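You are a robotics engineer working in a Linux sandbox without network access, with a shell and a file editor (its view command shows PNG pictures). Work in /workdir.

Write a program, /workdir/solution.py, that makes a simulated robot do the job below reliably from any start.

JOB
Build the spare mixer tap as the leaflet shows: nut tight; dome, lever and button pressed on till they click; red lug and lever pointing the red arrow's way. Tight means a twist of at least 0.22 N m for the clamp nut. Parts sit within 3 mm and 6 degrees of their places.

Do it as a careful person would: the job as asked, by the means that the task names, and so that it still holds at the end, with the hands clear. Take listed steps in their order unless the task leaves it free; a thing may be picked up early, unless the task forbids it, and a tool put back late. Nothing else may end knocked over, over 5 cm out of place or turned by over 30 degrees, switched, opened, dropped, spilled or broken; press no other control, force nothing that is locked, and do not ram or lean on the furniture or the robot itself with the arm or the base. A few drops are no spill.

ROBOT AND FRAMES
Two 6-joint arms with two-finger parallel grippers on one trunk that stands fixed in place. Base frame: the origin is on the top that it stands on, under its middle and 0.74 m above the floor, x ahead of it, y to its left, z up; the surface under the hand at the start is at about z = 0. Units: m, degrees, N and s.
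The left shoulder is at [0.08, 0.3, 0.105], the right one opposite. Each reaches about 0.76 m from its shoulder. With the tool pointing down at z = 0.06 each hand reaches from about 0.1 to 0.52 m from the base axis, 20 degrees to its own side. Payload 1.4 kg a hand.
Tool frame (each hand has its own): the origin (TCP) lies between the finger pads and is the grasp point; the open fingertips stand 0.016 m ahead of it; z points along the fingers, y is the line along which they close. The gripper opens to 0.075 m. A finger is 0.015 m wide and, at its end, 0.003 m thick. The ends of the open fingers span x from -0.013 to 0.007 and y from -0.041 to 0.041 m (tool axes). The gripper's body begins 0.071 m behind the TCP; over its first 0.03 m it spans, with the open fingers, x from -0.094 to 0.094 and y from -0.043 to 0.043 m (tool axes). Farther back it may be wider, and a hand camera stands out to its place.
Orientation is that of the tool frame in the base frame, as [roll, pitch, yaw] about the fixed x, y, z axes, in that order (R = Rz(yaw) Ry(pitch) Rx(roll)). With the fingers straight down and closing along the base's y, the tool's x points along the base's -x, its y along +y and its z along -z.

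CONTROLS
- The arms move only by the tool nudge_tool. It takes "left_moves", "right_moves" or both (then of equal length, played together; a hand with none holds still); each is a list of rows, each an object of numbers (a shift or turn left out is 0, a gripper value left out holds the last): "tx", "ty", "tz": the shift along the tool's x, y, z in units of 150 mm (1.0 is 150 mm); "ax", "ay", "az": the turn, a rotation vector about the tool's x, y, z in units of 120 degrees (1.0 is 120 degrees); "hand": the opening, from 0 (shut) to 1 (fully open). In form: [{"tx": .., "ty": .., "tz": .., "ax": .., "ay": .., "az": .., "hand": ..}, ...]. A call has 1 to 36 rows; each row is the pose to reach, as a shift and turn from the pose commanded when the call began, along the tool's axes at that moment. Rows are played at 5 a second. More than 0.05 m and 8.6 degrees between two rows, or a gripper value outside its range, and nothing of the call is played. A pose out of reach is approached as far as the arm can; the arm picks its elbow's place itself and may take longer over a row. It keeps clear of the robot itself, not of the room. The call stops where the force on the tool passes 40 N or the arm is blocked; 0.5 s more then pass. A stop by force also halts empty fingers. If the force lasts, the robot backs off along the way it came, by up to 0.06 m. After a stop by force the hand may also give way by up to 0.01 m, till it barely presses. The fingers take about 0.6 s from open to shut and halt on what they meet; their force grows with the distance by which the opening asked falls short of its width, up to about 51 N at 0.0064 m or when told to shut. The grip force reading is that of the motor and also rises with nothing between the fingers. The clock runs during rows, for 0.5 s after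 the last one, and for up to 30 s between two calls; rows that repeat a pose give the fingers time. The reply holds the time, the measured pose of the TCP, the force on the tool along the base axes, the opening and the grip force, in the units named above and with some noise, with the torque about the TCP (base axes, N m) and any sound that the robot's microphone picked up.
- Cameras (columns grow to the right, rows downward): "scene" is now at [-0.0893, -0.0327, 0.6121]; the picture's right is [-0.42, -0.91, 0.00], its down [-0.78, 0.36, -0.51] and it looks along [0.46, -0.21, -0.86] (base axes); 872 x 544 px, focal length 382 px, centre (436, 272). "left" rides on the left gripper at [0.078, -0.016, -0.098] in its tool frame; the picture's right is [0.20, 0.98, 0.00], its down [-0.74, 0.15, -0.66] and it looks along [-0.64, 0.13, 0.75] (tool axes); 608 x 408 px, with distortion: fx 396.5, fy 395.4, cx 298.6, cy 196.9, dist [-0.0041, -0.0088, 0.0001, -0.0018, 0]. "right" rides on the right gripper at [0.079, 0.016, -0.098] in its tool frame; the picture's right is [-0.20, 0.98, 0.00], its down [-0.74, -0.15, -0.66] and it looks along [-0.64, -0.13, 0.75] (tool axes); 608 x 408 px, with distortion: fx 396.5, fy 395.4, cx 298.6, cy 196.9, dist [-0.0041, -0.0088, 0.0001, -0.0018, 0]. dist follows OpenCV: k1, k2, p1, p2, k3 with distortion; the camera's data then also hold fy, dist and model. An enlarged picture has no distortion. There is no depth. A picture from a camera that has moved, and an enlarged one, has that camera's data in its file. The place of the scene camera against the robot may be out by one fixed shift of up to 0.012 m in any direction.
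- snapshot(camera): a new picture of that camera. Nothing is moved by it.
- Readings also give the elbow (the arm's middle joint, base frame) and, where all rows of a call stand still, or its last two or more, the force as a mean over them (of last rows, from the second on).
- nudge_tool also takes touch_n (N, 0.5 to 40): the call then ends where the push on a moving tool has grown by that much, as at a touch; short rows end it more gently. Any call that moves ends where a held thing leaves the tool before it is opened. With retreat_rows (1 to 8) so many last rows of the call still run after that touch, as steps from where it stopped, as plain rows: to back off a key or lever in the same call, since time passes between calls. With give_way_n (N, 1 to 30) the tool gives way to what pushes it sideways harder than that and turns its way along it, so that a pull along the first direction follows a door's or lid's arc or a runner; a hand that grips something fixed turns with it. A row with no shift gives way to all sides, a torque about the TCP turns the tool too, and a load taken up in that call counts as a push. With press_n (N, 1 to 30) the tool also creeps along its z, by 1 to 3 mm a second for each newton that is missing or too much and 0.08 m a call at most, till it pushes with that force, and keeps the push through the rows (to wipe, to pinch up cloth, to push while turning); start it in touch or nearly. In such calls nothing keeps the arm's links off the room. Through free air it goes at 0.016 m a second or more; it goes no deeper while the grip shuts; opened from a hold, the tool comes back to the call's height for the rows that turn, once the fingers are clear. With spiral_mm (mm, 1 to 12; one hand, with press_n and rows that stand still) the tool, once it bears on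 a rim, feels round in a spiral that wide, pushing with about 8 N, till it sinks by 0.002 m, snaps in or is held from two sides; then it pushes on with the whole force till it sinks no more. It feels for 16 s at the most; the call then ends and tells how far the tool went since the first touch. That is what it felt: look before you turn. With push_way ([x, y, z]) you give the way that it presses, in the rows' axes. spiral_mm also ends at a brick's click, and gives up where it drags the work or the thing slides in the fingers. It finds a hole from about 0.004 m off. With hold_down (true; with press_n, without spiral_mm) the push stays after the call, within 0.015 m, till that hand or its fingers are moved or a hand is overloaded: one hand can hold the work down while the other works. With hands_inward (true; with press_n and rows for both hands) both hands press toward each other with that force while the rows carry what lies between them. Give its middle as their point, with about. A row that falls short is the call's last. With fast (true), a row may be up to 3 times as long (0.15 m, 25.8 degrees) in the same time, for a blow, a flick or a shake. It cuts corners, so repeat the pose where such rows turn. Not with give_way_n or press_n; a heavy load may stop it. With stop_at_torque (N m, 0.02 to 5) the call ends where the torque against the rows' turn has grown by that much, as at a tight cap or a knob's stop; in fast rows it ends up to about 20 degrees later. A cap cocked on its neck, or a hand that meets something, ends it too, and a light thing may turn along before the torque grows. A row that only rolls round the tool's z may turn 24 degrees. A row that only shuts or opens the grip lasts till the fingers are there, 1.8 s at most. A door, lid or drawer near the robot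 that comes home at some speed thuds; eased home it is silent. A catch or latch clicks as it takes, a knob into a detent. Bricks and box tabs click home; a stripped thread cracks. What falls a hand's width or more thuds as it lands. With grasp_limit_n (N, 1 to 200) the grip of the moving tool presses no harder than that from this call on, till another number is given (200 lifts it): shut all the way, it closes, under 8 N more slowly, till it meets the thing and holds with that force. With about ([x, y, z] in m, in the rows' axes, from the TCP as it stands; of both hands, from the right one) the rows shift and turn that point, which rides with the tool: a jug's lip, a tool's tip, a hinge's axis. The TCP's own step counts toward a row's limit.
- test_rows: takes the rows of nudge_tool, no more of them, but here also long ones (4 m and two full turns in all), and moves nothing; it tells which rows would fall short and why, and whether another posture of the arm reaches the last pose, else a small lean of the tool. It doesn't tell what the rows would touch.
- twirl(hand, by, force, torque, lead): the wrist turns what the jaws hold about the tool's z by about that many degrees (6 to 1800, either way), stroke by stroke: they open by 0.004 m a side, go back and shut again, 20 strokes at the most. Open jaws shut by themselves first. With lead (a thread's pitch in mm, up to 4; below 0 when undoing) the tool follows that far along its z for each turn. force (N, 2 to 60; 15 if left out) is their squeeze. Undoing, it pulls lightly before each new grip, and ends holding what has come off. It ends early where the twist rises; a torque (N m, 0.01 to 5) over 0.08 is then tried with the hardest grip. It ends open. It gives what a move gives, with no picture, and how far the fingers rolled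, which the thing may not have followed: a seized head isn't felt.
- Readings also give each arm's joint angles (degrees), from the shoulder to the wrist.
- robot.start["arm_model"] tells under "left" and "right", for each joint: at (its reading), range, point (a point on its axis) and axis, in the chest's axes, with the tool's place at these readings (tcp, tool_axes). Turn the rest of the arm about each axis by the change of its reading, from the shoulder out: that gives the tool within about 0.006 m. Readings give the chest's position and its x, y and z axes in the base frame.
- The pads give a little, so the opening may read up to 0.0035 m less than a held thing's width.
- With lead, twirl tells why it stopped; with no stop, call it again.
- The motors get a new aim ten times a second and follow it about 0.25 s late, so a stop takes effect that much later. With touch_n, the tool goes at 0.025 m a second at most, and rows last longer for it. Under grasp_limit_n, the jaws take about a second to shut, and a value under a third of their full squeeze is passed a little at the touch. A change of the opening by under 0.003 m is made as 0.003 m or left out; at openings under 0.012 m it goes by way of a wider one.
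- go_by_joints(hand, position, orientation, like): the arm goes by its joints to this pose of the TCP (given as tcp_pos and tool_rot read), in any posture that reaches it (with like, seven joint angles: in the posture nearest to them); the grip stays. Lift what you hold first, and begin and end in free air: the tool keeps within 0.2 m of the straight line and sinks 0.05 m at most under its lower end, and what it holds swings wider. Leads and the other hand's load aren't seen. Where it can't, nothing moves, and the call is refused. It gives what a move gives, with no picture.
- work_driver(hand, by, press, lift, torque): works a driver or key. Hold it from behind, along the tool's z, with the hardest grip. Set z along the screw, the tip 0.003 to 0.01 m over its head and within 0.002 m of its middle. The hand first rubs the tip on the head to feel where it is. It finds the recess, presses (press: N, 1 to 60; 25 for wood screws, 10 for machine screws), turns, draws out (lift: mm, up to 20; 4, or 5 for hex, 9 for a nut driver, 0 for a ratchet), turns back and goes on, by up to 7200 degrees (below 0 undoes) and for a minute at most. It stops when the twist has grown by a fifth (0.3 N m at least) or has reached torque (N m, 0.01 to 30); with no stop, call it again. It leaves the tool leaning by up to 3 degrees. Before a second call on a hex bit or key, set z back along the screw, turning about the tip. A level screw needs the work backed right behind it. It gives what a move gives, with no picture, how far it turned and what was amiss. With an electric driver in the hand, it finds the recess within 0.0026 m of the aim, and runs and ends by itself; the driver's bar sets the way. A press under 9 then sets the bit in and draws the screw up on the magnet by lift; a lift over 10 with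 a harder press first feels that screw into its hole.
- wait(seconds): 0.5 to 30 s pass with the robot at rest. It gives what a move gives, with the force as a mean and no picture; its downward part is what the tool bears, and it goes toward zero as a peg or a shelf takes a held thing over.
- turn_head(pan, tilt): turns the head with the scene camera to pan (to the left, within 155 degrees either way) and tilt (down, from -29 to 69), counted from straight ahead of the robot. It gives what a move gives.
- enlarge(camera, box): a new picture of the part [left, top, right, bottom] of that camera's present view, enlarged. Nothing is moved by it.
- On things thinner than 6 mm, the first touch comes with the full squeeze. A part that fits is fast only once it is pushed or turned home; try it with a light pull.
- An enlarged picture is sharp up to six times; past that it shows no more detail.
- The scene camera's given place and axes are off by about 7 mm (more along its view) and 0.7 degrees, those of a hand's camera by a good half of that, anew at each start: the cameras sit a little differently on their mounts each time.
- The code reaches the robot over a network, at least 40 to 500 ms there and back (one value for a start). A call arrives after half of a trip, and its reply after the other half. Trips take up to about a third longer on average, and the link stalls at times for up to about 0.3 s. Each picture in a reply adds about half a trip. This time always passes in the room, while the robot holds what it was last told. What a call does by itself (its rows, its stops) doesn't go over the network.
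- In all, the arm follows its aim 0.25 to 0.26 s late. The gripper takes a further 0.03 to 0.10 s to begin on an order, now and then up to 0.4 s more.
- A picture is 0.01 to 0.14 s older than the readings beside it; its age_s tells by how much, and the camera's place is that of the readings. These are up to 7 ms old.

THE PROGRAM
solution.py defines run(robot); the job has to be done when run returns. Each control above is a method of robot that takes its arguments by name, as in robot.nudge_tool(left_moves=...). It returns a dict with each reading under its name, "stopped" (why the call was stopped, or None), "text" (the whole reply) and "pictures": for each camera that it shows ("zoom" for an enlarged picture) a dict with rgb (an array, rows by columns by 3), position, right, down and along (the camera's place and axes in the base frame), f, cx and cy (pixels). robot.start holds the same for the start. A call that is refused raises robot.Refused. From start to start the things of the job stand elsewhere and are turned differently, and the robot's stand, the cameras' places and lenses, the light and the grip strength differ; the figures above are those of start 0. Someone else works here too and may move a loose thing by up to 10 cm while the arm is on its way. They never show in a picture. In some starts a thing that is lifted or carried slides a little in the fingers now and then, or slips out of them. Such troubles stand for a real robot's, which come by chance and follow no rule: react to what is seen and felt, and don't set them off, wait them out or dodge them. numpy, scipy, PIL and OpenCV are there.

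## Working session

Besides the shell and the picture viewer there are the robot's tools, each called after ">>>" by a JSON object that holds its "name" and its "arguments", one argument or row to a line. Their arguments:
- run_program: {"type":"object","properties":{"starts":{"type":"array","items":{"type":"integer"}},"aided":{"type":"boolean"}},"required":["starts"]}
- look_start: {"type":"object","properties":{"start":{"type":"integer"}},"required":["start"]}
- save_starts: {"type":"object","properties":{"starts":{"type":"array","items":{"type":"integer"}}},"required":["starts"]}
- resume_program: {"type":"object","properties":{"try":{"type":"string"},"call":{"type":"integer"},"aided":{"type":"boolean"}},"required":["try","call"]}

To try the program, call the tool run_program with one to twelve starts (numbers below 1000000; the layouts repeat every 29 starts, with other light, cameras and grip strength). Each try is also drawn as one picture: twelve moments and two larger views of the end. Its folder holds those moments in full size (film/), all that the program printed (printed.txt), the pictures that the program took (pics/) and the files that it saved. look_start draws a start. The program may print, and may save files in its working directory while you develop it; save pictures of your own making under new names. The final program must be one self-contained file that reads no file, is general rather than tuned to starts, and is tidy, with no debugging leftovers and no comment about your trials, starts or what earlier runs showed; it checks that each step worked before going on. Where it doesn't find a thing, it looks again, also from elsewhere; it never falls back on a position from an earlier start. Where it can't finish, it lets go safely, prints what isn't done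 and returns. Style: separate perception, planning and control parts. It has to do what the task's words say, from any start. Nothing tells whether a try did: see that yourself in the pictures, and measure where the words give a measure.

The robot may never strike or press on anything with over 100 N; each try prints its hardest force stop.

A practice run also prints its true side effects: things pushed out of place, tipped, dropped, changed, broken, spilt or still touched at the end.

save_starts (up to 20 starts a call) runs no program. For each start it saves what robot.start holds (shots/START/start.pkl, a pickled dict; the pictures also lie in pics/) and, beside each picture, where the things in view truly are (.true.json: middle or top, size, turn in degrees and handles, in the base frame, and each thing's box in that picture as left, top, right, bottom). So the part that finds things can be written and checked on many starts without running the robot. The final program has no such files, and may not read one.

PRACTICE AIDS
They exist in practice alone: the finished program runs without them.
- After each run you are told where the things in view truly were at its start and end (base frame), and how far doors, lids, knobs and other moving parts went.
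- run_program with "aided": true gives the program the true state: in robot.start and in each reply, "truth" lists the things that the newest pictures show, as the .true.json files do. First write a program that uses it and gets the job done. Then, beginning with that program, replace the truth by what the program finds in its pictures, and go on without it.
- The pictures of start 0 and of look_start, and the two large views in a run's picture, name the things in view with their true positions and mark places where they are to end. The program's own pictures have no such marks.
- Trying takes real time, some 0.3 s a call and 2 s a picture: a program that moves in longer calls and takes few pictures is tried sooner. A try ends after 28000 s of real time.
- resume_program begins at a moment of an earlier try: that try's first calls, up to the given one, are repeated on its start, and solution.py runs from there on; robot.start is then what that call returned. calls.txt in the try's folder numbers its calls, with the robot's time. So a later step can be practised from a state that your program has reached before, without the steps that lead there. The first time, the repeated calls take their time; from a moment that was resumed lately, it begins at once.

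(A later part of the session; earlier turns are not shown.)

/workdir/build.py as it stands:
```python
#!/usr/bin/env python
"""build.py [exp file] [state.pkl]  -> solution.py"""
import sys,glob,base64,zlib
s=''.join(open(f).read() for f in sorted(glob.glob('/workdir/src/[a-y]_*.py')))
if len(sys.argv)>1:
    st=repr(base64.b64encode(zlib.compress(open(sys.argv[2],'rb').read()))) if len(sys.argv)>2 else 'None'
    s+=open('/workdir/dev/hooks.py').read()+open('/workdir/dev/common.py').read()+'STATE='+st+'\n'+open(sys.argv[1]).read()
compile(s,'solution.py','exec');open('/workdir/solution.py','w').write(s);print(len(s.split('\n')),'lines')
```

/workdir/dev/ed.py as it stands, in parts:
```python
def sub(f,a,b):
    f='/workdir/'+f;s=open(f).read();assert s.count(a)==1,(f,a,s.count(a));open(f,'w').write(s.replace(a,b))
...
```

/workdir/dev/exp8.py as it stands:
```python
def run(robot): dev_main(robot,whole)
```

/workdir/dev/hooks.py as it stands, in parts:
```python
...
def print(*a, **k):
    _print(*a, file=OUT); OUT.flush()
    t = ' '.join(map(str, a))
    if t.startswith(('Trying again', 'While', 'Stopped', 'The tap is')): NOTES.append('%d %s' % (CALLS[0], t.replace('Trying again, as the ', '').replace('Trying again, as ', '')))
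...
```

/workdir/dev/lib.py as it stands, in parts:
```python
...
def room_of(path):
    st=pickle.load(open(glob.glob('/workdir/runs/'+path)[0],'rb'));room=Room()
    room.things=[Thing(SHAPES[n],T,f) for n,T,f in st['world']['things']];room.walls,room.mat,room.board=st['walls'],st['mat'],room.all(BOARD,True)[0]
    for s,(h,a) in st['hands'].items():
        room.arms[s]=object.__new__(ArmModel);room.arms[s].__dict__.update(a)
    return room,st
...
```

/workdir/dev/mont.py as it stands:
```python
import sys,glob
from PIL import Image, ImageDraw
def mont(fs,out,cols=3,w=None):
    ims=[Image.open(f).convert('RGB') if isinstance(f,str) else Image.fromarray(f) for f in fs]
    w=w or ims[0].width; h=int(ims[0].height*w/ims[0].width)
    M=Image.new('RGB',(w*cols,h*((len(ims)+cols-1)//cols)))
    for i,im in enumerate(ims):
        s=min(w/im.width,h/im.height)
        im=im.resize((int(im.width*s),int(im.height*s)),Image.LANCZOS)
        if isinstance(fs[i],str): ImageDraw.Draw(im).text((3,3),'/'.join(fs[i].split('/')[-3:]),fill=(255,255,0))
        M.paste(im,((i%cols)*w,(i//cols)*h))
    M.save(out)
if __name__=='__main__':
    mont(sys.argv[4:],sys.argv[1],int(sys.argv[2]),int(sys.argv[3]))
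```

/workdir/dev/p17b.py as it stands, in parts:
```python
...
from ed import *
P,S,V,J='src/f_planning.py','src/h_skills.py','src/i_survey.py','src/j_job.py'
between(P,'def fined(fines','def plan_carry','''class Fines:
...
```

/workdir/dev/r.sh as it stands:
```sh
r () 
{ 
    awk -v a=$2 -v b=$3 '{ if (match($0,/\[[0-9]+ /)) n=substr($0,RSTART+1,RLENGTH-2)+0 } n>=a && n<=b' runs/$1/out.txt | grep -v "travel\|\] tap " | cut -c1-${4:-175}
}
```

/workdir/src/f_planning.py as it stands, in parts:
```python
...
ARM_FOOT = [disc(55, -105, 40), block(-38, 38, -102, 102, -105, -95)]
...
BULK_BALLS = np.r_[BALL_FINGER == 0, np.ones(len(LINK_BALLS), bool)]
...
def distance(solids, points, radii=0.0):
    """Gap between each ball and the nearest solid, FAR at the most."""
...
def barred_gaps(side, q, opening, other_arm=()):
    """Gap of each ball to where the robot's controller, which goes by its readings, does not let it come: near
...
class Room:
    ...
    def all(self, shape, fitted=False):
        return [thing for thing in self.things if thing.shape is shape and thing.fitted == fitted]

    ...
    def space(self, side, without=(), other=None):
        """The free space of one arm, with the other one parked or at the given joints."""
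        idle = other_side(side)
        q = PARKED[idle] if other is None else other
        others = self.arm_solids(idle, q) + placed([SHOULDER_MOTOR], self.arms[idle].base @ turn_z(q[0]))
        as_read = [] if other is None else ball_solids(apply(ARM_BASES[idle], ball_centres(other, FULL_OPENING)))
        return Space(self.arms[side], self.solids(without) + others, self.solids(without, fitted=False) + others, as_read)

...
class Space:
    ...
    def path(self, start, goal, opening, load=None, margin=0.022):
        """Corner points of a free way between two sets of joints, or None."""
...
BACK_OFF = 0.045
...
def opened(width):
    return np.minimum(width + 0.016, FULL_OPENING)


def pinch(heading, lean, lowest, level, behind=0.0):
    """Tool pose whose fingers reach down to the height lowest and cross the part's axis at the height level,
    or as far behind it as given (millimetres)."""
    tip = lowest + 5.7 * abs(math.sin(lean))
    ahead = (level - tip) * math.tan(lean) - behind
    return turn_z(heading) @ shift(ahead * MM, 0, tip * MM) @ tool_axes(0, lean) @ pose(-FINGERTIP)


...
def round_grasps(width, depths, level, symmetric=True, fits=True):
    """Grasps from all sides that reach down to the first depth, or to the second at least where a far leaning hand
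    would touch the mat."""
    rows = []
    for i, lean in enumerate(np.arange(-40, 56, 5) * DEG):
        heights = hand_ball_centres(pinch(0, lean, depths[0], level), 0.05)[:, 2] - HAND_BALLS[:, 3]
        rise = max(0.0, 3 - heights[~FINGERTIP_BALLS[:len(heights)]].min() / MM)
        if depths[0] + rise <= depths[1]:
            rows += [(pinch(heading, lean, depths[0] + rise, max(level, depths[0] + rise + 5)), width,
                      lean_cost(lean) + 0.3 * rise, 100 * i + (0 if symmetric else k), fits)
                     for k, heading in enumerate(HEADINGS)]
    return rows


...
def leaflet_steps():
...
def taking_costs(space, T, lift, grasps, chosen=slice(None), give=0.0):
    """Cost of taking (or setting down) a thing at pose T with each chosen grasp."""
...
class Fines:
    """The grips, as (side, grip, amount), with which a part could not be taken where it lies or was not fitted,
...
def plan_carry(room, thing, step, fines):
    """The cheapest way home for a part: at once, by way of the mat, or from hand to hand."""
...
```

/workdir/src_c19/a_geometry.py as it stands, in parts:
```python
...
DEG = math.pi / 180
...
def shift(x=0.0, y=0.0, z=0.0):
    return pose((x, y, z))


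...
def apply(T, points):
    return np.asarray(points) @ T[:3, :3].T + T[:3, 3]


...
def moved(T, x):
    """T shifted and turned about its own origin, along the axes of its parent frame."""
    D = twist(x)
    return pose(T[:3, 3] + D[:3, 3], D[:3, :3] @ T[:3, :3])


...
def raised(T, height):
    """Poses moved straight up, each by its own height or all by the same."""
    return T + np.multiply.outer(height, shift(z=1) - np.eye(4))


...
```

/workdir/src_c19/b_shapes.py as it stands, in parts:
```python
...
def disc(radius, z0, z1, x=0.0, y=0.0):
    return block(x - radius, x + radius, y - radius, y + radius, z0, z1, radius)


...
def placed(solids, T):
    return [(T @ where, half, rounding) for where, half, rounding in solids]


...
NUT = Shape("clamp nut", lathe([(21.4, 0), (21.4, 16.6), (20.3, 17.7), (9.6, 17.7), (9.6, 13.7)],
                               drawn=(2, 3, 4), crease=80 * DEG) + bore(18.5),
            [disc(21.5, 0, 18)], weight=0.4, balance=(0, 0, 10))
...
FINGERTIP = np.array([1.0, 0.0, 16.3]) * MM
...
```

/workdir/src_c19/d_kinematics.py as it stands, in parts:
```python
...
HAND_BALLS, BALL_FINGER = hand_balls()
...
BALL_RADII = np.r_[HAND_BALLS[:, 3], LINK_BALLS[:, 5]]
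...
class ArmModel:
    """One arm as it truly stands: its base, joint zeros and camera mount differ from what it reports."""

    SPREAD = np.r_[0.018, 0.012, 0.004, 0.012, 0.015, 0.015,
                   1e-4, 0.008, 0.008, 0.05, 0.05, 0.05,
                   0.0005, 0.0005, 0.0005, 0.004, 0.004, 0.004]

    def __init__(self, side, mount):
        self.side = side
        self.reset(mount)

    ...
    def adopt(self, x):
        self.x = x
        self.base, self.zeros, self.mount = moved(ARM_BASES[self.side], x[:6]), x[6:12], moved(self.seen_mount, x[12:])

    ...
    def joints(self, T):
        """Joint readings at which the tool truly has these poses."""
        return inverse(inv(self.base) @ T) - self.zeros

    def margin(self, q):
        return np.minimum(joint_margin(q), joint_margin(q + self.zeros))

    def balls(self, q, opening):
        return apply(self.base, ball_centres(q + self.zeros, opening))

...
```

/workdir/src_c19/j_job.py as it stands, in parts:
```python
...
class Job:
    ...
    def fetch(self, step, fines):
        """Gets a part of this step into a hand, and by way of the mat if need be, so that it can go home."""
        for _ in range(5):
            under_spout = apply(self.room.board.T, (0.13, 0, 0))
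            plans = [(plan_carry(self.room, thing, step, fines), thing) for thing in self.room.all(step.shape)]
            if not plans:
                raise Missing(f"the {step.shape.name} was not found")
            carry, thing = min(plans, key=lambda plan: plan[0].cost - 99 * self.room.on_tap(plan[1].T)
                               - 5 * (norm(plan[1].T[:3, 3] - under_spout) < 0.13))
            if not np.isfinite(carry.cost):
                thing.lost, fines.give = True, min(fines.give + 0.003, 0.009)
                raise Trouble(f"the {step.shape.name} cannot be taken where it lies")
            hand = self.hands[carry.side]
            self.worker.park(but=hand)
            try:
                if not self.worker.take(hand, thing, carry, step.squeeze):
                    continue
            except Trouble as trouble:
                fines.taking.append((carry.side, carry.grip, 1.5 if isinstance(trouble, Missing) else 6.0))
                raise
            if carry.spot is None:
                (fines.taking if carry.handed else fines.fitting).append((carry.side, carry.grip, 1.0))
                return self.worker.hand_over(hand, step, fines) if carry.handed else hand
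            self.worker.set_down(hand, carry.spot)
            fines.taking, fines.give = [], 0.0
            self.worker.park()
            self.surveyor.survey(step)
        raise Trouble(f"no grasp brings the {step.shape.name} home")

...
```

```bash
cd /workdir/dev; cat > t25.py <<'E'
from lib import *
import re
D=[]
for d in sorted(glob.glob('/workdir/runs/04[39]_start*')+glob.glob('/workdir/runs/050_start*')+glob.glob('/workdir/runs/03[789]_start*')):
    fs=sorted(glob.glob(d+'/state_*.pkl'))
    if not fs: continue
    room,st=room_of(fs[0][len('/workdir/runs/'):])
    D.append([room.arms[s].x for s in ('left','right')])
D=np.array(D)*1e3;print(len(D));print(D.reshape(-1,18).mean(0).round(1));print(D.reshape(-1,18).std(0).round(1))
d=D[:,0]-D[:,1]
print('diff sd',d.std(0).round(1))
print('corr x',np.corrcoef(d.T)[0].round(2))
A=np.c_[d[:,9],np.ones(len(d))];k=np.linalg.lstsq(A,d[:,0],rcond=None)[0];print(k,(d[:,0]-A@k).std())
E
python t25.py
```

```text
71
[  6.4  -0.2  -1.   -2.2 -10.5  -0.5  -0.    3.2   1.7   7.4   0.    3.    0.7   0.   -0.3   0.4  -1.4  -0.3]
[13.4  6.   1.8  8.7  6.2 10.1  0.   5.2  5.2 42.2 29.  40.4  0.3  0.2  0.2  3.2  3.4  1.2]
diff sd [16.4  3.8  2.4  5.   8.1 11.2  0.   6.7  7.6 60.9 37.7 64.6  0.4  0.2  0.3  3.3  4.7  1.8]
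corr x [ 1.    0.11 -0.57  0.2  -0.18  0.24  0.24  0.09  0.52  0.96 -0.25  0.09  0.29 -0.07 -0.16 -0.12 -0.09  0.16]
[ 0.2584 -0.1152] 4.5832400451641275
```

```bash
cd /workdir/dev; cat >> t25.py <<'E'
for col in (0,1,2):
    A=np.c_[d[:,9],d[:,10],d[:,11],np.ones(len(d))];k=np.linalg.lstsq(A,d[:,col],rcond=None)[0];print(col,k,(d[:,col]-A@k).std())
F=D[:,:,0]-0.255*D[:,:,9];print(F.mean(0),F.std(0))
E
python t25.py | tail -4; cd ..; grep -n "\.base" src/*.py | cut -c1-190
```

```text
0 [ 0.2568 -0.008   0.0179 -0.3462] 4.431280630214176
1 [ 0.0017 -0.0571 -0.0371  1.9624] 1.7697336729237783
2 [-0.0211  0.0128 -0.0062 -1.53  ] 1.896075129925916
[4.4057 4.5659] [8.7076 7.6901]
src/d_kinematics.py:148:        self.base, self.zeros, self.mount = moved(ARM_BASES[self.side], x[:6]), x[6:12], moved(self.seen_mount, x[12:])
src/d_kinematics.py:152:        return self.base @ forward(q + self.zeros)[0]
src/d_kinematics.py:156:        return inverse(inv(self.base) @ T) - self.zeros
src/d_kinematics.py:162:        return apply(self.base, ball_centres(q + self.zeros, opening))
src/f_planning.py:96:        reach = np.min([np.linalg.norm(cells - arm.base[:3, 3], axis=1) for arm in self.arms.values()], axis=0)
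src/f_planning.py:101:        return [solid for arm in self.arms.values() for solid in placed(ARM_FOOT, arm.base)]
src/f_planning.py:116:        return ball_solids(self.arms[side].balls(q, FULL_OPENING)) + placed(ARM_FOOT, self.arms[side].base)
src/f_planning.py:122:        others = self.arm_solids(idle, q) + placed([SHOULDER_MOTOR], self.arms[idle].base @ turn_z(q[0]))
src/f_planning.py:218:        self.solids = solids + placed([block(-38, 38, -102, 102, -105, -98)], arm.base)
src/f_planning.py:219:        self.column = placed([disc(46, -105, 50)], arm.base)
src/f_planning.py:288:    toward = mark - arm.base[:3, 3]
src/f_planning.py:327:    odds = weights / (0.1 + np.linalg.norm(cells - arm.base[:3, 3], axis=1)) ** 3
src/f_planning.py:714:        cost += 8 * np.abs(np.linalg.norm(spots[:, :2, 3] - space.arm.base[:2, 3], axis=1) - 0.3) \
```

```bash
cd /workdir; python - <<'E'
import sys; sys.path.insert(0,'dev')
from ed import *
sub('src/d_kinematics.py','''    """One arm as it truly stands: its base, joint zeros and camera mount differ from what it reports."""
''','''    """One arm as it truly stands: its base, joint zeros and camera mount differ from what it reports. The base takes up
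    a shift that comes with the wrist's false zero; the foot is where the arm stands on the table."""
''')
sub('src/d_kinematics.py','''moved(self.seen_mount, x[12:])
''','''moved(self.seen_mount, x[12:])
        self.foot = shift(x=-0.255 * self.zeros[3]) @ self.base
''')
sub('src/f_planning.py','placed(ARM_FOOT, arm.base)','placed(ARM_FOOT, arm.foot)')
sub('src/f_planning.py','placed(ARM_FOOT, self.arms[side].base)','placed(ARM_FOOT, self.arms[side].foot)')
sub('src/f_planning.py','self.arms[idle].base @ turn_z','self.arms[idle].foot @ turn_z')
sub('src/f_planning.py','-105, -98)], arm.base)','-105, -98)], arm.foot)')
sub('src/f_planning.py','placed([disc(46, -105, 50)], arm.base)','placed([disc(46, -105, 50)], arm.foot)')
sub('src/f_planning.py','''        if depths[0] + rise <= depths[1]:
            rows += [(pinch(heading, lean, depths[0] + rise, max(level, depths[0] + rise + 5)), width,
''','''        lowest = depths[0] + rise
        if lowest <= depths[1]:
            rows += [(pinch(heading, lean, lowest, max(level, lowest + 5 + min(rise, 3.5))), width,
''')
sub('dev/lib.py',"room.arms[s].__dict__.update(a)","room.arms[s].__dict__.update(a);room.arms[s].adopt(room.arms[s].x)")
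E
grep -n "__dict__" dev/hooks.py | cut -c1-200; cd dev; cat > t25.py <<'E'
from lib import *
steps=leaflet_steps();step=steps[6]
for run in ('050_start167/state_268*','043_start138/state_*clamp*','037_start109/state_*clamp*'):
  room,st=room_of(run)
  th=room.all(NUT)[0]
  b=room.arms['right'].foot[:3,3];print(b,room.arms['right'].zeros[3],th.T[:3,3]-b)
  for d in (0.09,0.08,0.075,0.07,0.066):
    th.T=shift(b[0]+d,b[1],0)
    out=[]
    for give in (0,.003,.006,.009):
        f=Fines();f.give=give
        p=plan_carry(room,th,step,f)
        at=th.T@p.grip
        out.append('%s %.1f%s L%.0f z%.0f'%(p.side[0],p.cost,'H' if p.handed else 'R' if p.spot is not None else '',np.degrees(np.arccos(-at[2,2])),(apply(p.grip,FINGERTIP)*1e3)[2]))
    print(d,' | '.join(out))
E
python t25.py
```

```text
65:    st = dict(calls=CALLS[0], world=world_of(w), lost=[t.lost for t in w.room.things], room={k: v for k, v in w.room.__dict__.items() if k not in ('things', 'board', 'arms')},
66:              walls=w.room.walls, mat=w.room.mat, head={k: v for k, v in w.head.__dict__.items() if k != 'rig'}, done=JOB[0].done,
68:              lenses={k: dict(v.__dict__, rgb=None, _slopes=None) for k, v in w.rig.lenses.items()},
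69:              hands={s: ({k: v for k, v in h.__dict__.items() if k not in ('rig', 'arm', 'load')}, h.arm.__dict__) for s, h in w.hands.items()})
75:    w.room.__dict__.update(st['room']); w.room.board = w.room.all(BOARD, True)[0]
76:    JOB[0].surveyor.__dict__.update(st['surveyor']); JOB[0].done = st['done']
78:        w.rig.lenses[k] = object.__new__(View); w.rig.lenses[k].__dict__.update(d)
79:    w.head.__dict__.update(st['head'])
81:        w.hands[s].__dict__.update(h); w.hands[s].arm.__dict__.update(a)
[ 0.0671 -0.2977  0.1031] 0.06701546013924725 [ 0.0907 -0.0054 -0.1028]
0.09 r 12.3 L40 z14 | r 6.6 L30 z6 | r 5.3 L30 z6 | r 4.9 L30 z6
0.08 l inf L40 z14 | l inf L40 z14 | r 13.2 L40 z14 | r 8.6 L35 z6
0.075 l inf L40 z14 | l inf L40 z14 | l inf L40 z14 | r 11.3 L40 z14
0.07 l inf L40 z14 | l inf L40 z14 | l inf L40 z14 | l inf L40 z14
0.066 l inf L40 z14 | l inf L40 z14 | l inf L40 z14 | l inf L40 z14
[ 0.0502 -0.3032  0.1031] 0.06648895253542257 [ 0.0918 -0.0028 -0.1031]
0.09 r 13.3 L40 z14 | r 7.9 L30 z6 | r 5.7 L30 z6 | r 5.0 L30 z6
0.08 l inf L40 z14 | l inf L40 z14 | l inf L40 z14 | r 8.6 L35 z6
0.075 l inf L40 z14 | l inf L40 z14 | l inf L40 z14 | r 10.8 L40 z14
0.07 l inf L40 z14 | l inf L40 z14 | l inf L40 z14 | l inf L40 z14
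0.066 l inf L40 z14 | l inf L40 z14 | l inf L40 z14 | l inf L40 z14
[ 0.0605 -0.3029  0.1022] 0.06739602247304342 [ 0.0927 -0.0044 -0.102 ]
0.09 r 11.9 L40 z14 | r 6.9 L30 z6 | r 5.2 L30 z6 | r 4.8 L30 z6
0.08 l inf L40 z14 | l inf L40 z14 | r 12.6 L40 z14 | r 7.7 L35 z6
0.075 l inf L40 z14 | l inf L40 z14 | l inf L40 z14 | r 9.7 L35 z6
0.07 l inf L40 z14 | l inf L40 z14 | l inf L40 z14 | r 12.8 L40 z14
0.066 l inf L40 z14 | l inf L40 z14 | l inf L40 z14 | l inf L40 z14
```

```bash
cd /workdir/dev; cat > t25.py <<'E'
from lib import *
steps=leaflet_steps();step=steps[6]
for run in ('050_start167/state_268*',):
  room,st=room_of(run)
  th=room.all(NUT)[0];sp=room.space('right',[th]);arm=sp.arm
  G=step.grasps
  tk=taking_costs(sp,th.T,0.025,G,give=0.009)
  for k in np.argsort(tk+G.cost)[:10]:
    at=th.T@G.T[k];w=opened(G.width[k])
    s='lean %.0f head %.0f cost %.1f %.1f '%(np.degrees(np.arccos(-at[2,2])),np.degrees(np.arctan2(at[1,2],at[0,2])),G.cost[k],tk[k])
    for T in (at,at@shift(z=-BACK_OFF),raised(at,.025)):
        q=arm.joints(T);c=arm.balls(q,w)
        g1=np.minimum(distance(sp.solids,c,BALL_RADII),c[:,2]-BALL_RADII)[BULK_BALLS];g2=barred_gaps('right',q,w);g3=distance(sp.column,c[:len(HAND_BALLS)],HAND_BALLS[:,3])
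        s+='| m%.0f room %.0f bar %.0f(%d) col %.0f '%(arm.margin(q)/DEG,g1.min()*1e3,g2.min()*1e3,g2.argmin(),g3.min()*1e3)
    print(s)
print(HAND_BALLS[44:]*1e3)
E
python t25.py
```

```text
lean 30 head 120 cost 2.0 2.4 | m12 room -0 bar 3(64) col 3 | m12 room 43 bar 18(65) col 30 | m16 room 24 bar 6(64) col 13 
lean 30 head 130 cost 2.0 2.7 | m14 room -1 bar 2(65) col 3 | m12 room 42 bar 17(65) col 36 | m15 room 24 bar 6(65) col 16 
lean 30 head 110 cost 2.0 2.8 | m11 room 2 bar 2(64) col 5 | m12 room 45 bar 18(64) col 25 | m14 room 26 bar 6(64) col 11 
lean 25 head 120 cost 1.5 3.3 | m11 room 9 bar -1(64) col -2 | m13 room 50 bar 17(64) col 28 | m14 room 34 bar 4(64) col 12 
lean 20 head 110 cost 1.1 3.8 | m7 room 19 bar -1(64) col 1 | m13 room 50 bar 7(36) col 20 | m11 room 44 bar -3(40) col 11 
lean 30 head 140 cost 2.0 3.5 | m15 room 3 bar -1(65) col 3 | m11 room 43 bar 15(65) col 40 | m15 room 26 bar 2(65) col 16 
lean 35 head 120 cost 2.5 3.2 | m14 room -6 bar 6(65) col 10 | m11 room 33 bar 20(65) col 33 | m15 room 14 bar 9(64) col 13 
lean 20 head 120 cost 1.1 4.7 | m9 room 19 bar -4(64) col -6 | m13 room 50 bar 14(64) col 25 | m13 room 44 bar 3(64) col 8 
lean 30 head 100 cost 2.0 3.9 | m8 room 8 bar -3(40) col 7 | m12 room 45 bar 11(30) col 19 | m12 room 31 bar -3(40) col 10 
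lean 25 head 130 cost 1.5 4.4 | m12 room 9 bar -1(64) col -5 | m12 room 50 bar 15(65) col 30 | m16 room 34 bar 4(64) col 10 
[[  -2.  -34.  -78.   12.]
 [  -2.    0.  -78.   12.]
 [  -2.   34.  -78.   12.]
 [ -23.  -34.  -78.   12.]
 [ -23.    0.  -78.   12.]
 [ -23.   34.  -78.   12.]
 [ -44.  -34.  -78.   12.]
 [ -44.    0.  -78.   12.]
 [ -44.   34.  -78.   12.]
 [ -65.  -34.  -78.   12.]
 [ -65.    0.  -78.   12.]
 [ -65.   34.  -78.   12.]
 [ -86.  -34.  -78.   12.]
 [ -86.    0.  -78.   12.]
 [ -86.   34.  -78.   12.]
 [ -44.    0. -105.   32.]
 [ -84.    0.  -98.   20.]
 [ -44.    0. -140.   32.]
 [   5.    0. -121.   10.]
 [  30.    0. -119.   13.]
 [  55.    0. -117.   16.]
 [  87.   14. -111.   23.]
 [  87.  -14. -111.   23.]]
```

```bash
cd /workdir; sed -i 's/w.hands\[s\].arm.__dict__.update(a)/w.hands[s].arm.__dict__.update(a); w.hands[s].arm.adopt(w.hands[s].arm.x)/' dev/hooks.py; cat dev/exp13.py; python build.py dev/exp13.py runs/050_start167/state_268_clamp_nut.pkl
```

```text
def body(job):
    job.steps_all=job.steps
    n=job.done
    b=Job.mount
    def once(self,step):
        if self.done>n: raise SystemError
        return b(self,step)
    Job.mount=once
    try: whole(job)
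    except SystemError: pass
def run(robot): dev_main(robot,body)
3421 lines
```

>>> {"name": "resume_program", "arguments": {
  "try": "runs/050_start167",
  "call": 268
}}

```text
start 167: the program ran to its end; ended at 724 s after 91 calls; force stops 0; side effects: none; picture: runs/051_start167/film.png
truly, at the start (base frame, m): mixer tap body middle [0.282, 0.014, 0.064], turned -38.0 degrees; deck gasket middle [0.269, 0.286, 0.016], turned -12.0 degrees; deck plate middle [0.288, 0.376, 0.02], turned -12.0 degrees; bearing ring middle [0.337, -0.217, 0.004], turned -140.0 degrees; swivel spout middle [0.475, -0.234, 0.024], turned -81.0 degrees; bearing ring middle [0.34, -0.451, 0.004], turned 64.0 degrees; tap cartridge middle [0.332, -0.31, 0.026], turned 3.0 degrees; clamp nut middle [0.15, -0.306, 0.009], turned 100.0 degrees; dome cover middle [0.534, -0.32, 0.013], turned -142.0 degrees; steel lever middle [0.218, -0.431, 0.017], turned 166.0 degrees; lever button middle [0.177, -0.22, 0.005], turned -152.0 degrees; plate rest middle [0.278, 0.331, 0.007], turned -102.0 degrees; leaflet middle [0.591, 0.148, 0.133], turned -88.0 degrees; spout stand middle [0.445, -0.284, 0.029], turned -89.0 degrees
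truly, at the end (base frame, m): mixer tap body middle [0.282, 0.014, 0.064], turned -38.0 degrees; deck gasket middle [0.282, 0.014, 0.043], turned -38.0 degrees; deck plate middle [0.282, 0.014, 0.051], turned -38.0 degrees; bearing ring middle [0.282, 0.014, 0.11], turned -107.0 degrees; swivel spout middle [0.227, -0.053, 0.125], turned -40.0 degrees; bearing ring middle [0.282, 0.014, 0.06], turned 144.0 degrees; tap cartridge middle [0.281, 0.012, 0.131], turned -38.0 degrees; clamp nut middle [0.282, 0.014, 0.126], turned 78.0 degrees; dome cover middle [0.534, -0.32, 0.013], turned -142.0 degrees; steel lever middle [0.218, -0.431, 0.017], turned 167.0 degrees; lever button middle [0.177, -0.22, 0.005], turned -152.0 degrees
done 7 270 clamp nut cannot be taken where it lies.
```

```bash
cd /workdir; . dev/r.sh; r 051_start167 268 325 170 | grep -v "IDENT\|ontap\|tapfit" | head -40
```

```text
== [270 502s] clamp nut [ 157.72 -303.08    0.26] left inf  None
Trying again, as the clamp nut cannot be taken where it lies.
[272 502s] front board 0.95 257 [293.71  14.04  -0.18] -129 0 [ 0.18  0.02 -0.18  0.04 -0.09  0.  ]
   forget clamp nut [ 157.72 -303.08    0.26]
[275 502s] front clamp nut 0.12 47 [ 84.58 223.78  -0.74] -0 0 [ 3.58  5.78 -0.74 -0.29 -0.03 -0.  ]
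[276 502s] front clamp nut 0.13 51 [  79.03 -218.1    -2.05] 0 0 [ 4.03 -4.1  -2.05  0.11 -0.14  0.  ]
[277 502s] front clamp nut 0.11 42 [ 56.46 224.13  -0.8 ] -0 0 [-6.54 -5.87 -0.8  -0.22 -0.08 -0.  ]
[278 502s] front clamp nut 0.12 44 [  50.22 -216.98   -1.1 ] 0 0 [ 2.22 -2.98 -1.1  -0.04  0.23  0.  ]
[279 502s] front clamp nut 0.79 302 [ 155.1  -299.81    7.06] -0 0 [-2.63  3.28  6.8   0.05  0.15 -0.  ]
[281 502s] front clamp nut 0.79 299 [ 155.06 -299.77    7.14] -0 0 [-2.74  3.43  7.08  0.06  0.14 -0.  ]
== survey [281 502s] lack [] 233 24
== spout yaw 0.0
== [283 502s] clamp nut [ 157.71 -303.1     0.28] right 7.2  None
[285 540s] front clamp nut 0.72 282 [ 155.09 -302.95    6.22] -1 0 [-2.62  0.15  5.94 -0.01  0.13  0.  ]
   [286 543s] settled miss [ 0.58 -0.42 -0.42 -0.51 -0.11 -0.16] F [0. 1. 1.] M [-0.01  0.04  0.  ] op 59.2 0.1
   [287 544s] settled miss [ 0.4  -0.35  0.55 -0.35  0.01  0.04] F [-0.9 -0.1  0.1] M [-0.02  0.   -0.02] op 59.2 0.1
   [288 546s] fingers miss [ 0.45  0.2   0.33 -0.14  0.22 -0.07] F [ 0.5 -0.3  0.9] M [-0.03  0.    0.01] op 42.8 31.2
[291 552s] held 0.68 267 [-0.28 -0.75  0.57 -0.27 -0.39 -0.15]
   [294 558s] settled miss [ 0.32  0.43 -1.67 -0.17  0.1   0.04] F [-0.6 -0.7 -0.9] M [ 0.01  0.02 -0.03] op 42.8 31.3
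[295 558s] held 0.73 289 [-0.01 -0.01  0.03  0.13  0.43  0.32]
   [296 560s] settled miss [-0.1   0.19 -1.51  0.04  0.27  0.17] F [ 0.6  0.1 -0.6] M [ 0.   -0.01  0.02] op 42.8 31.6
[297 560s] held 0.73 290 [-0.01 -0.02  0.01  0.11 -0.14  0.13]
   [298 563s] lower to 159.8 lag -2.0 miss [ 0.03 -0.4  -2.02 -0.17  0.31  0.18] F [ 0.2 -0.4 -0.4] M [0.02 0.03 0.  ] op 42.8 31.6
   [298 563s] settled miss [ 0.03 -0.4  -2.02 -0.17  0.31  0.18] F [ 0.2 -0.4 -0.4] M [0.02 0.03 0.  ] op 42.8 31.6
   [299 565s] lower to 131.3 lag -1.1 miss [ 0.1   0.21 -1.11 -0.08  0.17  0.28] F [ 0.3  0.9 -2.1] M [ 0.01 -0.01  0.01] op 42.8 31.9
   [300 567s] lower to 121.3 lag 2.9 miss [-0.43  0.67  2.93  0.18  0.14  0.27] F [1.6 0.4 2.1] M [-0.21  0.14  0.04] op 42.8 31.7
   [301 569s] bear [2.5] at 121.3 lag 2.2 miss [-0.95  0.14 -0.74 -0.07  0.27 -0.07] F [-0.8 -1.1 -1.1] M [ 0.13 -0.15 -0.07] op 42.8 31.7
   [302 570s] bear [2.5] at 121.3 lag 2.3 miss [-0.94  0.24  0.08 -0.02  0.2  -0.02] F [-1.1 -1.2  0.9] M [ 0.14 -0.12 -0.06] op 42.8 31.4
   BIAS clamp nut felt [-1.02  0.23  2.3  -0.02  0.2  -0.02]
   [304 572s] fingers miss [-0.09  0.32  0.86  0.13 -0.01 -0.06] F [-0.2  0.8 -0.1] M [-0.01  0.01  0.03] op 59.2 0.1
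[309 586s] front clamp nut 0.75 242 [292.11  13.66 123.9 ] -129 0 [-1.43 -0.37  2.9  -0.03 -0.17  0.  ]
   [310 588s] settled miss [ 0.24 -0.08 -1.37  0.29 -0.07  0.08] F [ 0.1 -0.4  0.3] M [ 0.07  0.04 -0.01] op 59.8 0.0
   [311 590s] settled miss [ 0.27  0.05 -1.07  0.38 -0.05  0.12] F [ 0.3 -0.3  1. ] M [ 0.02  0.01 -0.01] op 59.8 0.1
   [312 591s] fingers miss [ 0.29  0.26 -1.36  0.23  0.23 -0.22] F [-0.3 -0.6 -0.7] M [-0.05 -0.13  0.  ] op 43.5 32.3
   [313 596s] push 3 miss [ 2.79  2.26 -1.69  0.97 -0.67 -0.06] F [-1.8  1.   0.8] M [-0.14 -0.3   0.02] op 43.2 31.8
   [314 597s] fingers miss [ 2.13  2.89 -4.24  1.64 -0.06 -0.02] F [-0.4  1.   0. ] M [ 0.01 -0.05 -0.01] op 55.4 0.1
   [316 604s] fingers miss [ 0.68  0.44  0.26  0.25  0.13 -0.02] F [-0.7  2.7  0.9] M [-0.05 -0.09 -0.05] op 43.2 31.3
   [317 608s] push 3 miss [ 2.46  1.35  0.13  0.75 -0.68  0.08] F [-1.2  0.1  2. ] M [0.06 0.02 0.02] op 43.2 30.8
   [318 610s] fingers miss [ 1.97  1.37 -0.18  0.63 -0.44  0.09] F [-0.7  0.2  0.6] M [-0.01 -0.04  0.02] op 55.1 0.0
   [320 616s] fingers miss [ 0.26 -0.46  1.27  0.09 -0.   -0.11] F [-0.1 -0.2  0.2] M [-0.08  0.03 -0.03] op 43.5 32.6
```

```bash
cd /workdir; grep -c leant runs/051_start167/out.txt; python - <<'E'
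import sys; sys.path.insert(0,'dev')
from ed import *
sub('src/j_job.py','thing.lost, fines.give = True, min(','thing.lost, fines.give = fines.give > 0, min(')
E
. dev/r.sh; r 050_start148 140 232 165 | grep -v "IDENT\|ontap\|tapfit\|settled" | head -70
```

```text
0
[141 210s] front spout 0.90 69 [ 521.04 -344.63   10.8 ] 105 25 [ 2.91 -1.51  1.1  -0.38  0.52  0.35]
   [148 218s] fingers miss [-0.19  0.14  0.6  -0.   -0.13  0.05] F [-0.7  0.3  3. ] M [ 0.05  0.02 -0.01] op 24.8 51.5
[152 226s] held 0.74 206 [ 0.31  2.04 -4.    4.77  0.91 -0.82]
[155 231s] witness None
[156 231s] held 0.84 234 [-1.39  2.25  0.29 -0.04 -0.1  -0.2 ]
[160 235s] held 0.85 251 [-0.35  0.4  -0.47 -0.18 -0.19  0.  ]
   [161 236s] lower to 129.8 lag 1.3 miss [ 0.98  0.1   1.31 -0.01  0.03  0.01] F [-0.1  1.1 -2.9] M [-0.01  0.05 -0.02] op 24.5 50.7
   [164 240s] lower to 118.8 lag 8.7 miss [ 1.52  2.05  9.95  1.49 -0.77 -0.1 ] F [ 0.6  1.6 -0.7] M [-0.11 -0.04 -0.03] op 24.5 50.4
   [165 242s] bear [2.5] at 118.8 lag 8.6 miss [-0.63  1.35  0.12  0.07  0.09 -0.09] F [ 2.6  3.4 -1. ] M [-0.1  -0.05  0.04] op 24.5 51.1
   [167 247s] feel True off [-2.71 -1.32 59.81  0.12 -0.69  0.02] miss [-4.25 -0.87 -3.58 -0.34  0.73  0.01] F [-0.2 -0.2 -4. ] M [ 0.05 -0.03  0.03] op 24.5 51.2
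   [168 248s] bear [2.5] at 118.8 lag 3.9 miss [-1.23 -0.27 -1.23 -0.22 -0.   -0.23] F [-0.1  0.  -2.1] M [-0.13 -0.05  0.01] op 24.5 50.8
   [169 250s] lower to 108.8 lag 10.5 miss [ 0.13  2.58 11.61  1.24 -0.57 -0.13] F [-1.  -0.1 -0.3] M [-0.13  0.01  0.  ] op 24.5 50.8
   [170 251s] bear [2.5] at 108.8 lag 10.5 miss [-1.86  0.63  0.25 -0.1   0.35 -0.02] F [ 1.   2.2 -0.6] M [-0.09 -0.03  0.05] op 24.5 51.1
   [172 256s] feel True off [-0.86 -2.79 51.19 -0.22 -0.36 -0.29] miss [-1.53 -1.6  -4.27 -0.68  1.07 -0.3 ] F [ 0.4  3.6 -0.4] M [-0.17 -0.03 -0.03] op 24.5 51.1
   [173 258s] bear [2.5] at 108.8 lag 4.7 miss [-1.38  0.45 -1.64 -0.22  0.18 -0.09] F [-0.3 -0.6 -2.7] M [-0.08 -0.09  0.03] op 24.5 51.1
   [174 259s] bear [2.5] at 108.8 lag 4.7 miss [-1.69  0.64 -0.13 -0.18  0.12 -0.16] F [ 1.1  0.5 -1.1] M [-0.12 -0.08 -0.01] op 24.5 51.1
   [176 264s] feel True off [-5.34 -3.01 41.16 -1.05  0.37  0.01] miss [-5.43 -0.97 -8.92 -1.52  1.8   0.  ] F [ 0.   1.4 -2.3] M [-0.05  0.01  0.  ] op 24.5 51.4
   [177 265s] lower to 98.8 lag 5.7 miss [-1.51  1.25  6.99  1.15 -0.25  0.03] F [ 0.   1.3 -1.5] M [-0.1  -0.06  0.01] op 24.5 50.9
   [178 267s] bear [2.5] at 98.8 lag 4.6 miss [-2.37 -0.24 -0.75 -0.01  0.42 -0.02] F [-0.5 -0.3 -1.5] M [-0.13 -0.13  0.02] op 24.5 50.8
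   [179 269s] feel True off [-3.5  -0.81 36.69 -1.33  1.55  0.21] miss [-3.77 -0.33 -2.7  -0.48  0.94  0.21] F [-1.6 -1.1 -3.1] M [-0.05 -0.07  0.01] op 24.5 50.8
   [180 271s] lower to 87.8 lag 7.8 miss [ 0.28  4.48  8.83  1.24 -0.72  0.04] F [-1.9 -2.  -3.5] M [-0.01 -0.04  0.03] op 24.5 50.8
   [181 273s] bear [2.5] at 87.8 lag 6.9 miss [-0.87 -0.74 -1.19 -0.3   0.16 -0.19] F [-1.1 -0.5 -2.3] M [-0.1  -0.13  0.02] op 24.5 51.2
   [182 275s] feel True off [-3.44 -1.62 27.25 -1.33  1.74  0.44] miss [-3.78 -1.36 -3.32 -0.48  1.13  0.44] F [-1.1 -2.9 -2.5] M [-0.08 -0.08  0.01] op 24.5 50.9
   [183 277s] lower to 76.8 lag 9.3 miss [ 1.51  3.64 10.61  1.62 -0.91  0.01] F [ 0.3  1.3 -0.8] M [-0.14 -0.05  0.06] op 24.5 50.7
   [184 278s] bear [2.5] at 76.8 lag 7.8 miss [-1.37 -1.3  -1.92 -0.43  0.17  0.07] F [-0.5 -1.2 -2.2] M [-0.08 -0.15  0.01] op 24.5 50.9
   [185 281s] feel True off [-2.41 -2.34 16.72 -1.63  1.48  0.27] miss [-2.87 -1.52 -4.39 -0.78  0.86  0.26] F [-1.7 -2.3 -2.6] M [-0.07 -0.04 -0.08] op 24.5 50.9
   [186 283s] lower to 68.8 lag 8.4 miss [ 0.79  3.31  9.76  1.49 -0.72  0.01] F [ 1.2 -0.3 -1.9] M [-0.06 -0.09  0.04] op 24.5 51.4
   [187 284s] bear [2.5] at 68.8 lag 7.2 miss [-1.65 -0.86 -1.35  0.03 -0.16  0.02] F [-0.5 -2.2 -1. ] M [-0.12 -0.09  0.  ] op 24.5 51.3
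   [190 293s] feel True off [-1.22 -0.58  9.64 -0.07  2.34  0.47] miss [-4.36 -0.25 -2.46 -0.53  0.91  0.48] F [1.7 1.5 0.1] M [-0.15 -0.1  -0.04] op 24.5 51.2
   [191 294s] bear [2.5] at 68.8 lag 4.3 miss [ 0.9   1.46  0.23  0.24  0.25 -0.38] F [1.  0.4 0.3] M [-0.24 -0.11  0.01] op 24.5 50.9
   [194 303s] feel False off [0.63 0.45 8.77 0.61 1.81 0.64] miss [-3.47 -0.33 -0.01  0.16  0.38  0.64] F [-2.5 -3.6 -2.1] M [-0.09 -0.12 -0.06] op 24.5 50.8
   [195 305s] lower to 63.8 lag 9.4 miss [ 0.85  1.3  10.28  1.11 -0.7  -0.4 ] F [-0.5 -3.4 -1.4] M [-0.12 -0.09 -0.13] op 24.5 51.6
   [196 306s] bear [2.5] at 63.8 lag 9.2 miss [-0.35 -0.95 -0.82 -0.51  0.13 -0.23] F [-0.9 -2.4 -0.7] M [-0.22 -0.22 -0.08] op 24.5 51.7
   [199 315s] feel False off [-0.67 -2.52  8.61 -0.08  2.16  0.43] miss [-4.   -2.15 -0.66 -0.54  0.74  0.44] F [-1.2 -2.9 -1.9] M [-0.19 -0.16 -0.09] op 24.5 51.2
   [200 316s] push 6 miss [-1.16 -1.01 -0.47  0.03  0.57 -0.15] F [0.8 1.5 3.8] M [-0.42 -0.24  0.01] op 24.5 50.7
   [200 316s] bear [5.5] at 63.8 lag 7.6 miss [-1.16 -1.01 -0.47  0.03  0.57 -0.15] F [0.8 1.5 3.8] M [-0.42 -0.24  0.01] op 24.5 50.7
   [201 319s] push 6 miss [-2.27 -2.07 -1.11 -0.57  0.73  0.07] F [-1.5 -3.7  1. ] M [-0.33 -0.25 -0.01] op 24.5 51.2
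   [202 322s] push 6 miss [-1.18 -0.5  -0.6  -0.34  0.42 -0.25] F [0.2 0.9 1.9] M [-0.41 -0.23 -0.03] op 24.5 51.5
   [203 325s] push 6 miss [-4.99 -1.57 -2.21 -0.82  0.82  0.44] F [-1.5 -2.9  2.9] M [-0.37 -0.3  -0.12] op 24.5 50.9
   [203 325s] feel False off [-1.78 -2.33  5.78 -0.36  2.25  0.42] miss [-4.99 -1.57 -2.21 -0.82  0.82  0.44] F [-1.5 -2.9  2.9] M [-0.37 -0.3  -0.12] op 24.5 50.9
   [204 328s] lower to 133.8 lag 3.1 miss [-1.46  0.71  3.92  0.61  0.05 -0.  ] F [-0.3 -1.4 -3.4] M [ 0.05  0.03 -0.01] op 24.5 51.5
Trying again, as the spout did not slide on.
[209 336s] front board 0.96 357 [311.2  135.94  -0.1 ] -173 0 [-0.02  0.04 -0.1   0.04  0.02  0.02]
== survey [210 336s] lack [] 368 33
[213 344s] held 0.64 177 [ 8.83 -2.86 -7.07  2.62 27.28  0.29]
Trying again, as the spout cannot be fitted as it is held.
[219 355s] held 0.72 55 [-0.74 -3.08  1.28  1.6   0.03 -0.88]
   [220 358s] lower to 12.3 lag 0.8 miss [-0.14  0.68  1.35  0.24 -0.08 -0.22] F [-0.6 -0.6 -1.3] M [-0.14  0.02 -0.07] op 24.5 50.6
   [221 359s] bear [3.] at 12.3 lag -0.6 miss [-0.63  0.86 -0.55  0.4   0.19 -0.05] F [ 0.2  0.1 -1.7] M [-0.2  -0.03  0.  ] op 24.5 50.8
   [223 361s] fingers miss [-1.01 -0.11 -1.11 -0.1  -0.02  0.2 ] F [ 0.3 -0.2  0.3] M [-0.03  0.    0.  ] op 40.3 0.0
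[227 368s] front board 0.95 410 [311.2  135.88   0.04] -173 0 [-0.01 -0.03  0.04 -0.    0.01 -0.01]
[229 368s] front spout 0.89 309 [152.03 -18.94  16.39] 90 30 [-2.18  0.08  4.69 -0.58 -0.03  0.25]
== survey [229 368s] lack [] 360 39
== [230 368s] spout [154.02 -18.1   11.39] left 1.8  None
[232 377s] front spout 0.93 208 [153.   -18.57  14.5 ] 90 31 [-1.03 -0.46  3.1  -0.79 -0.16  0.03]
```

```bash
cd /workdir; python build.py dev/exp8.py
```

```text
3411 lines
```

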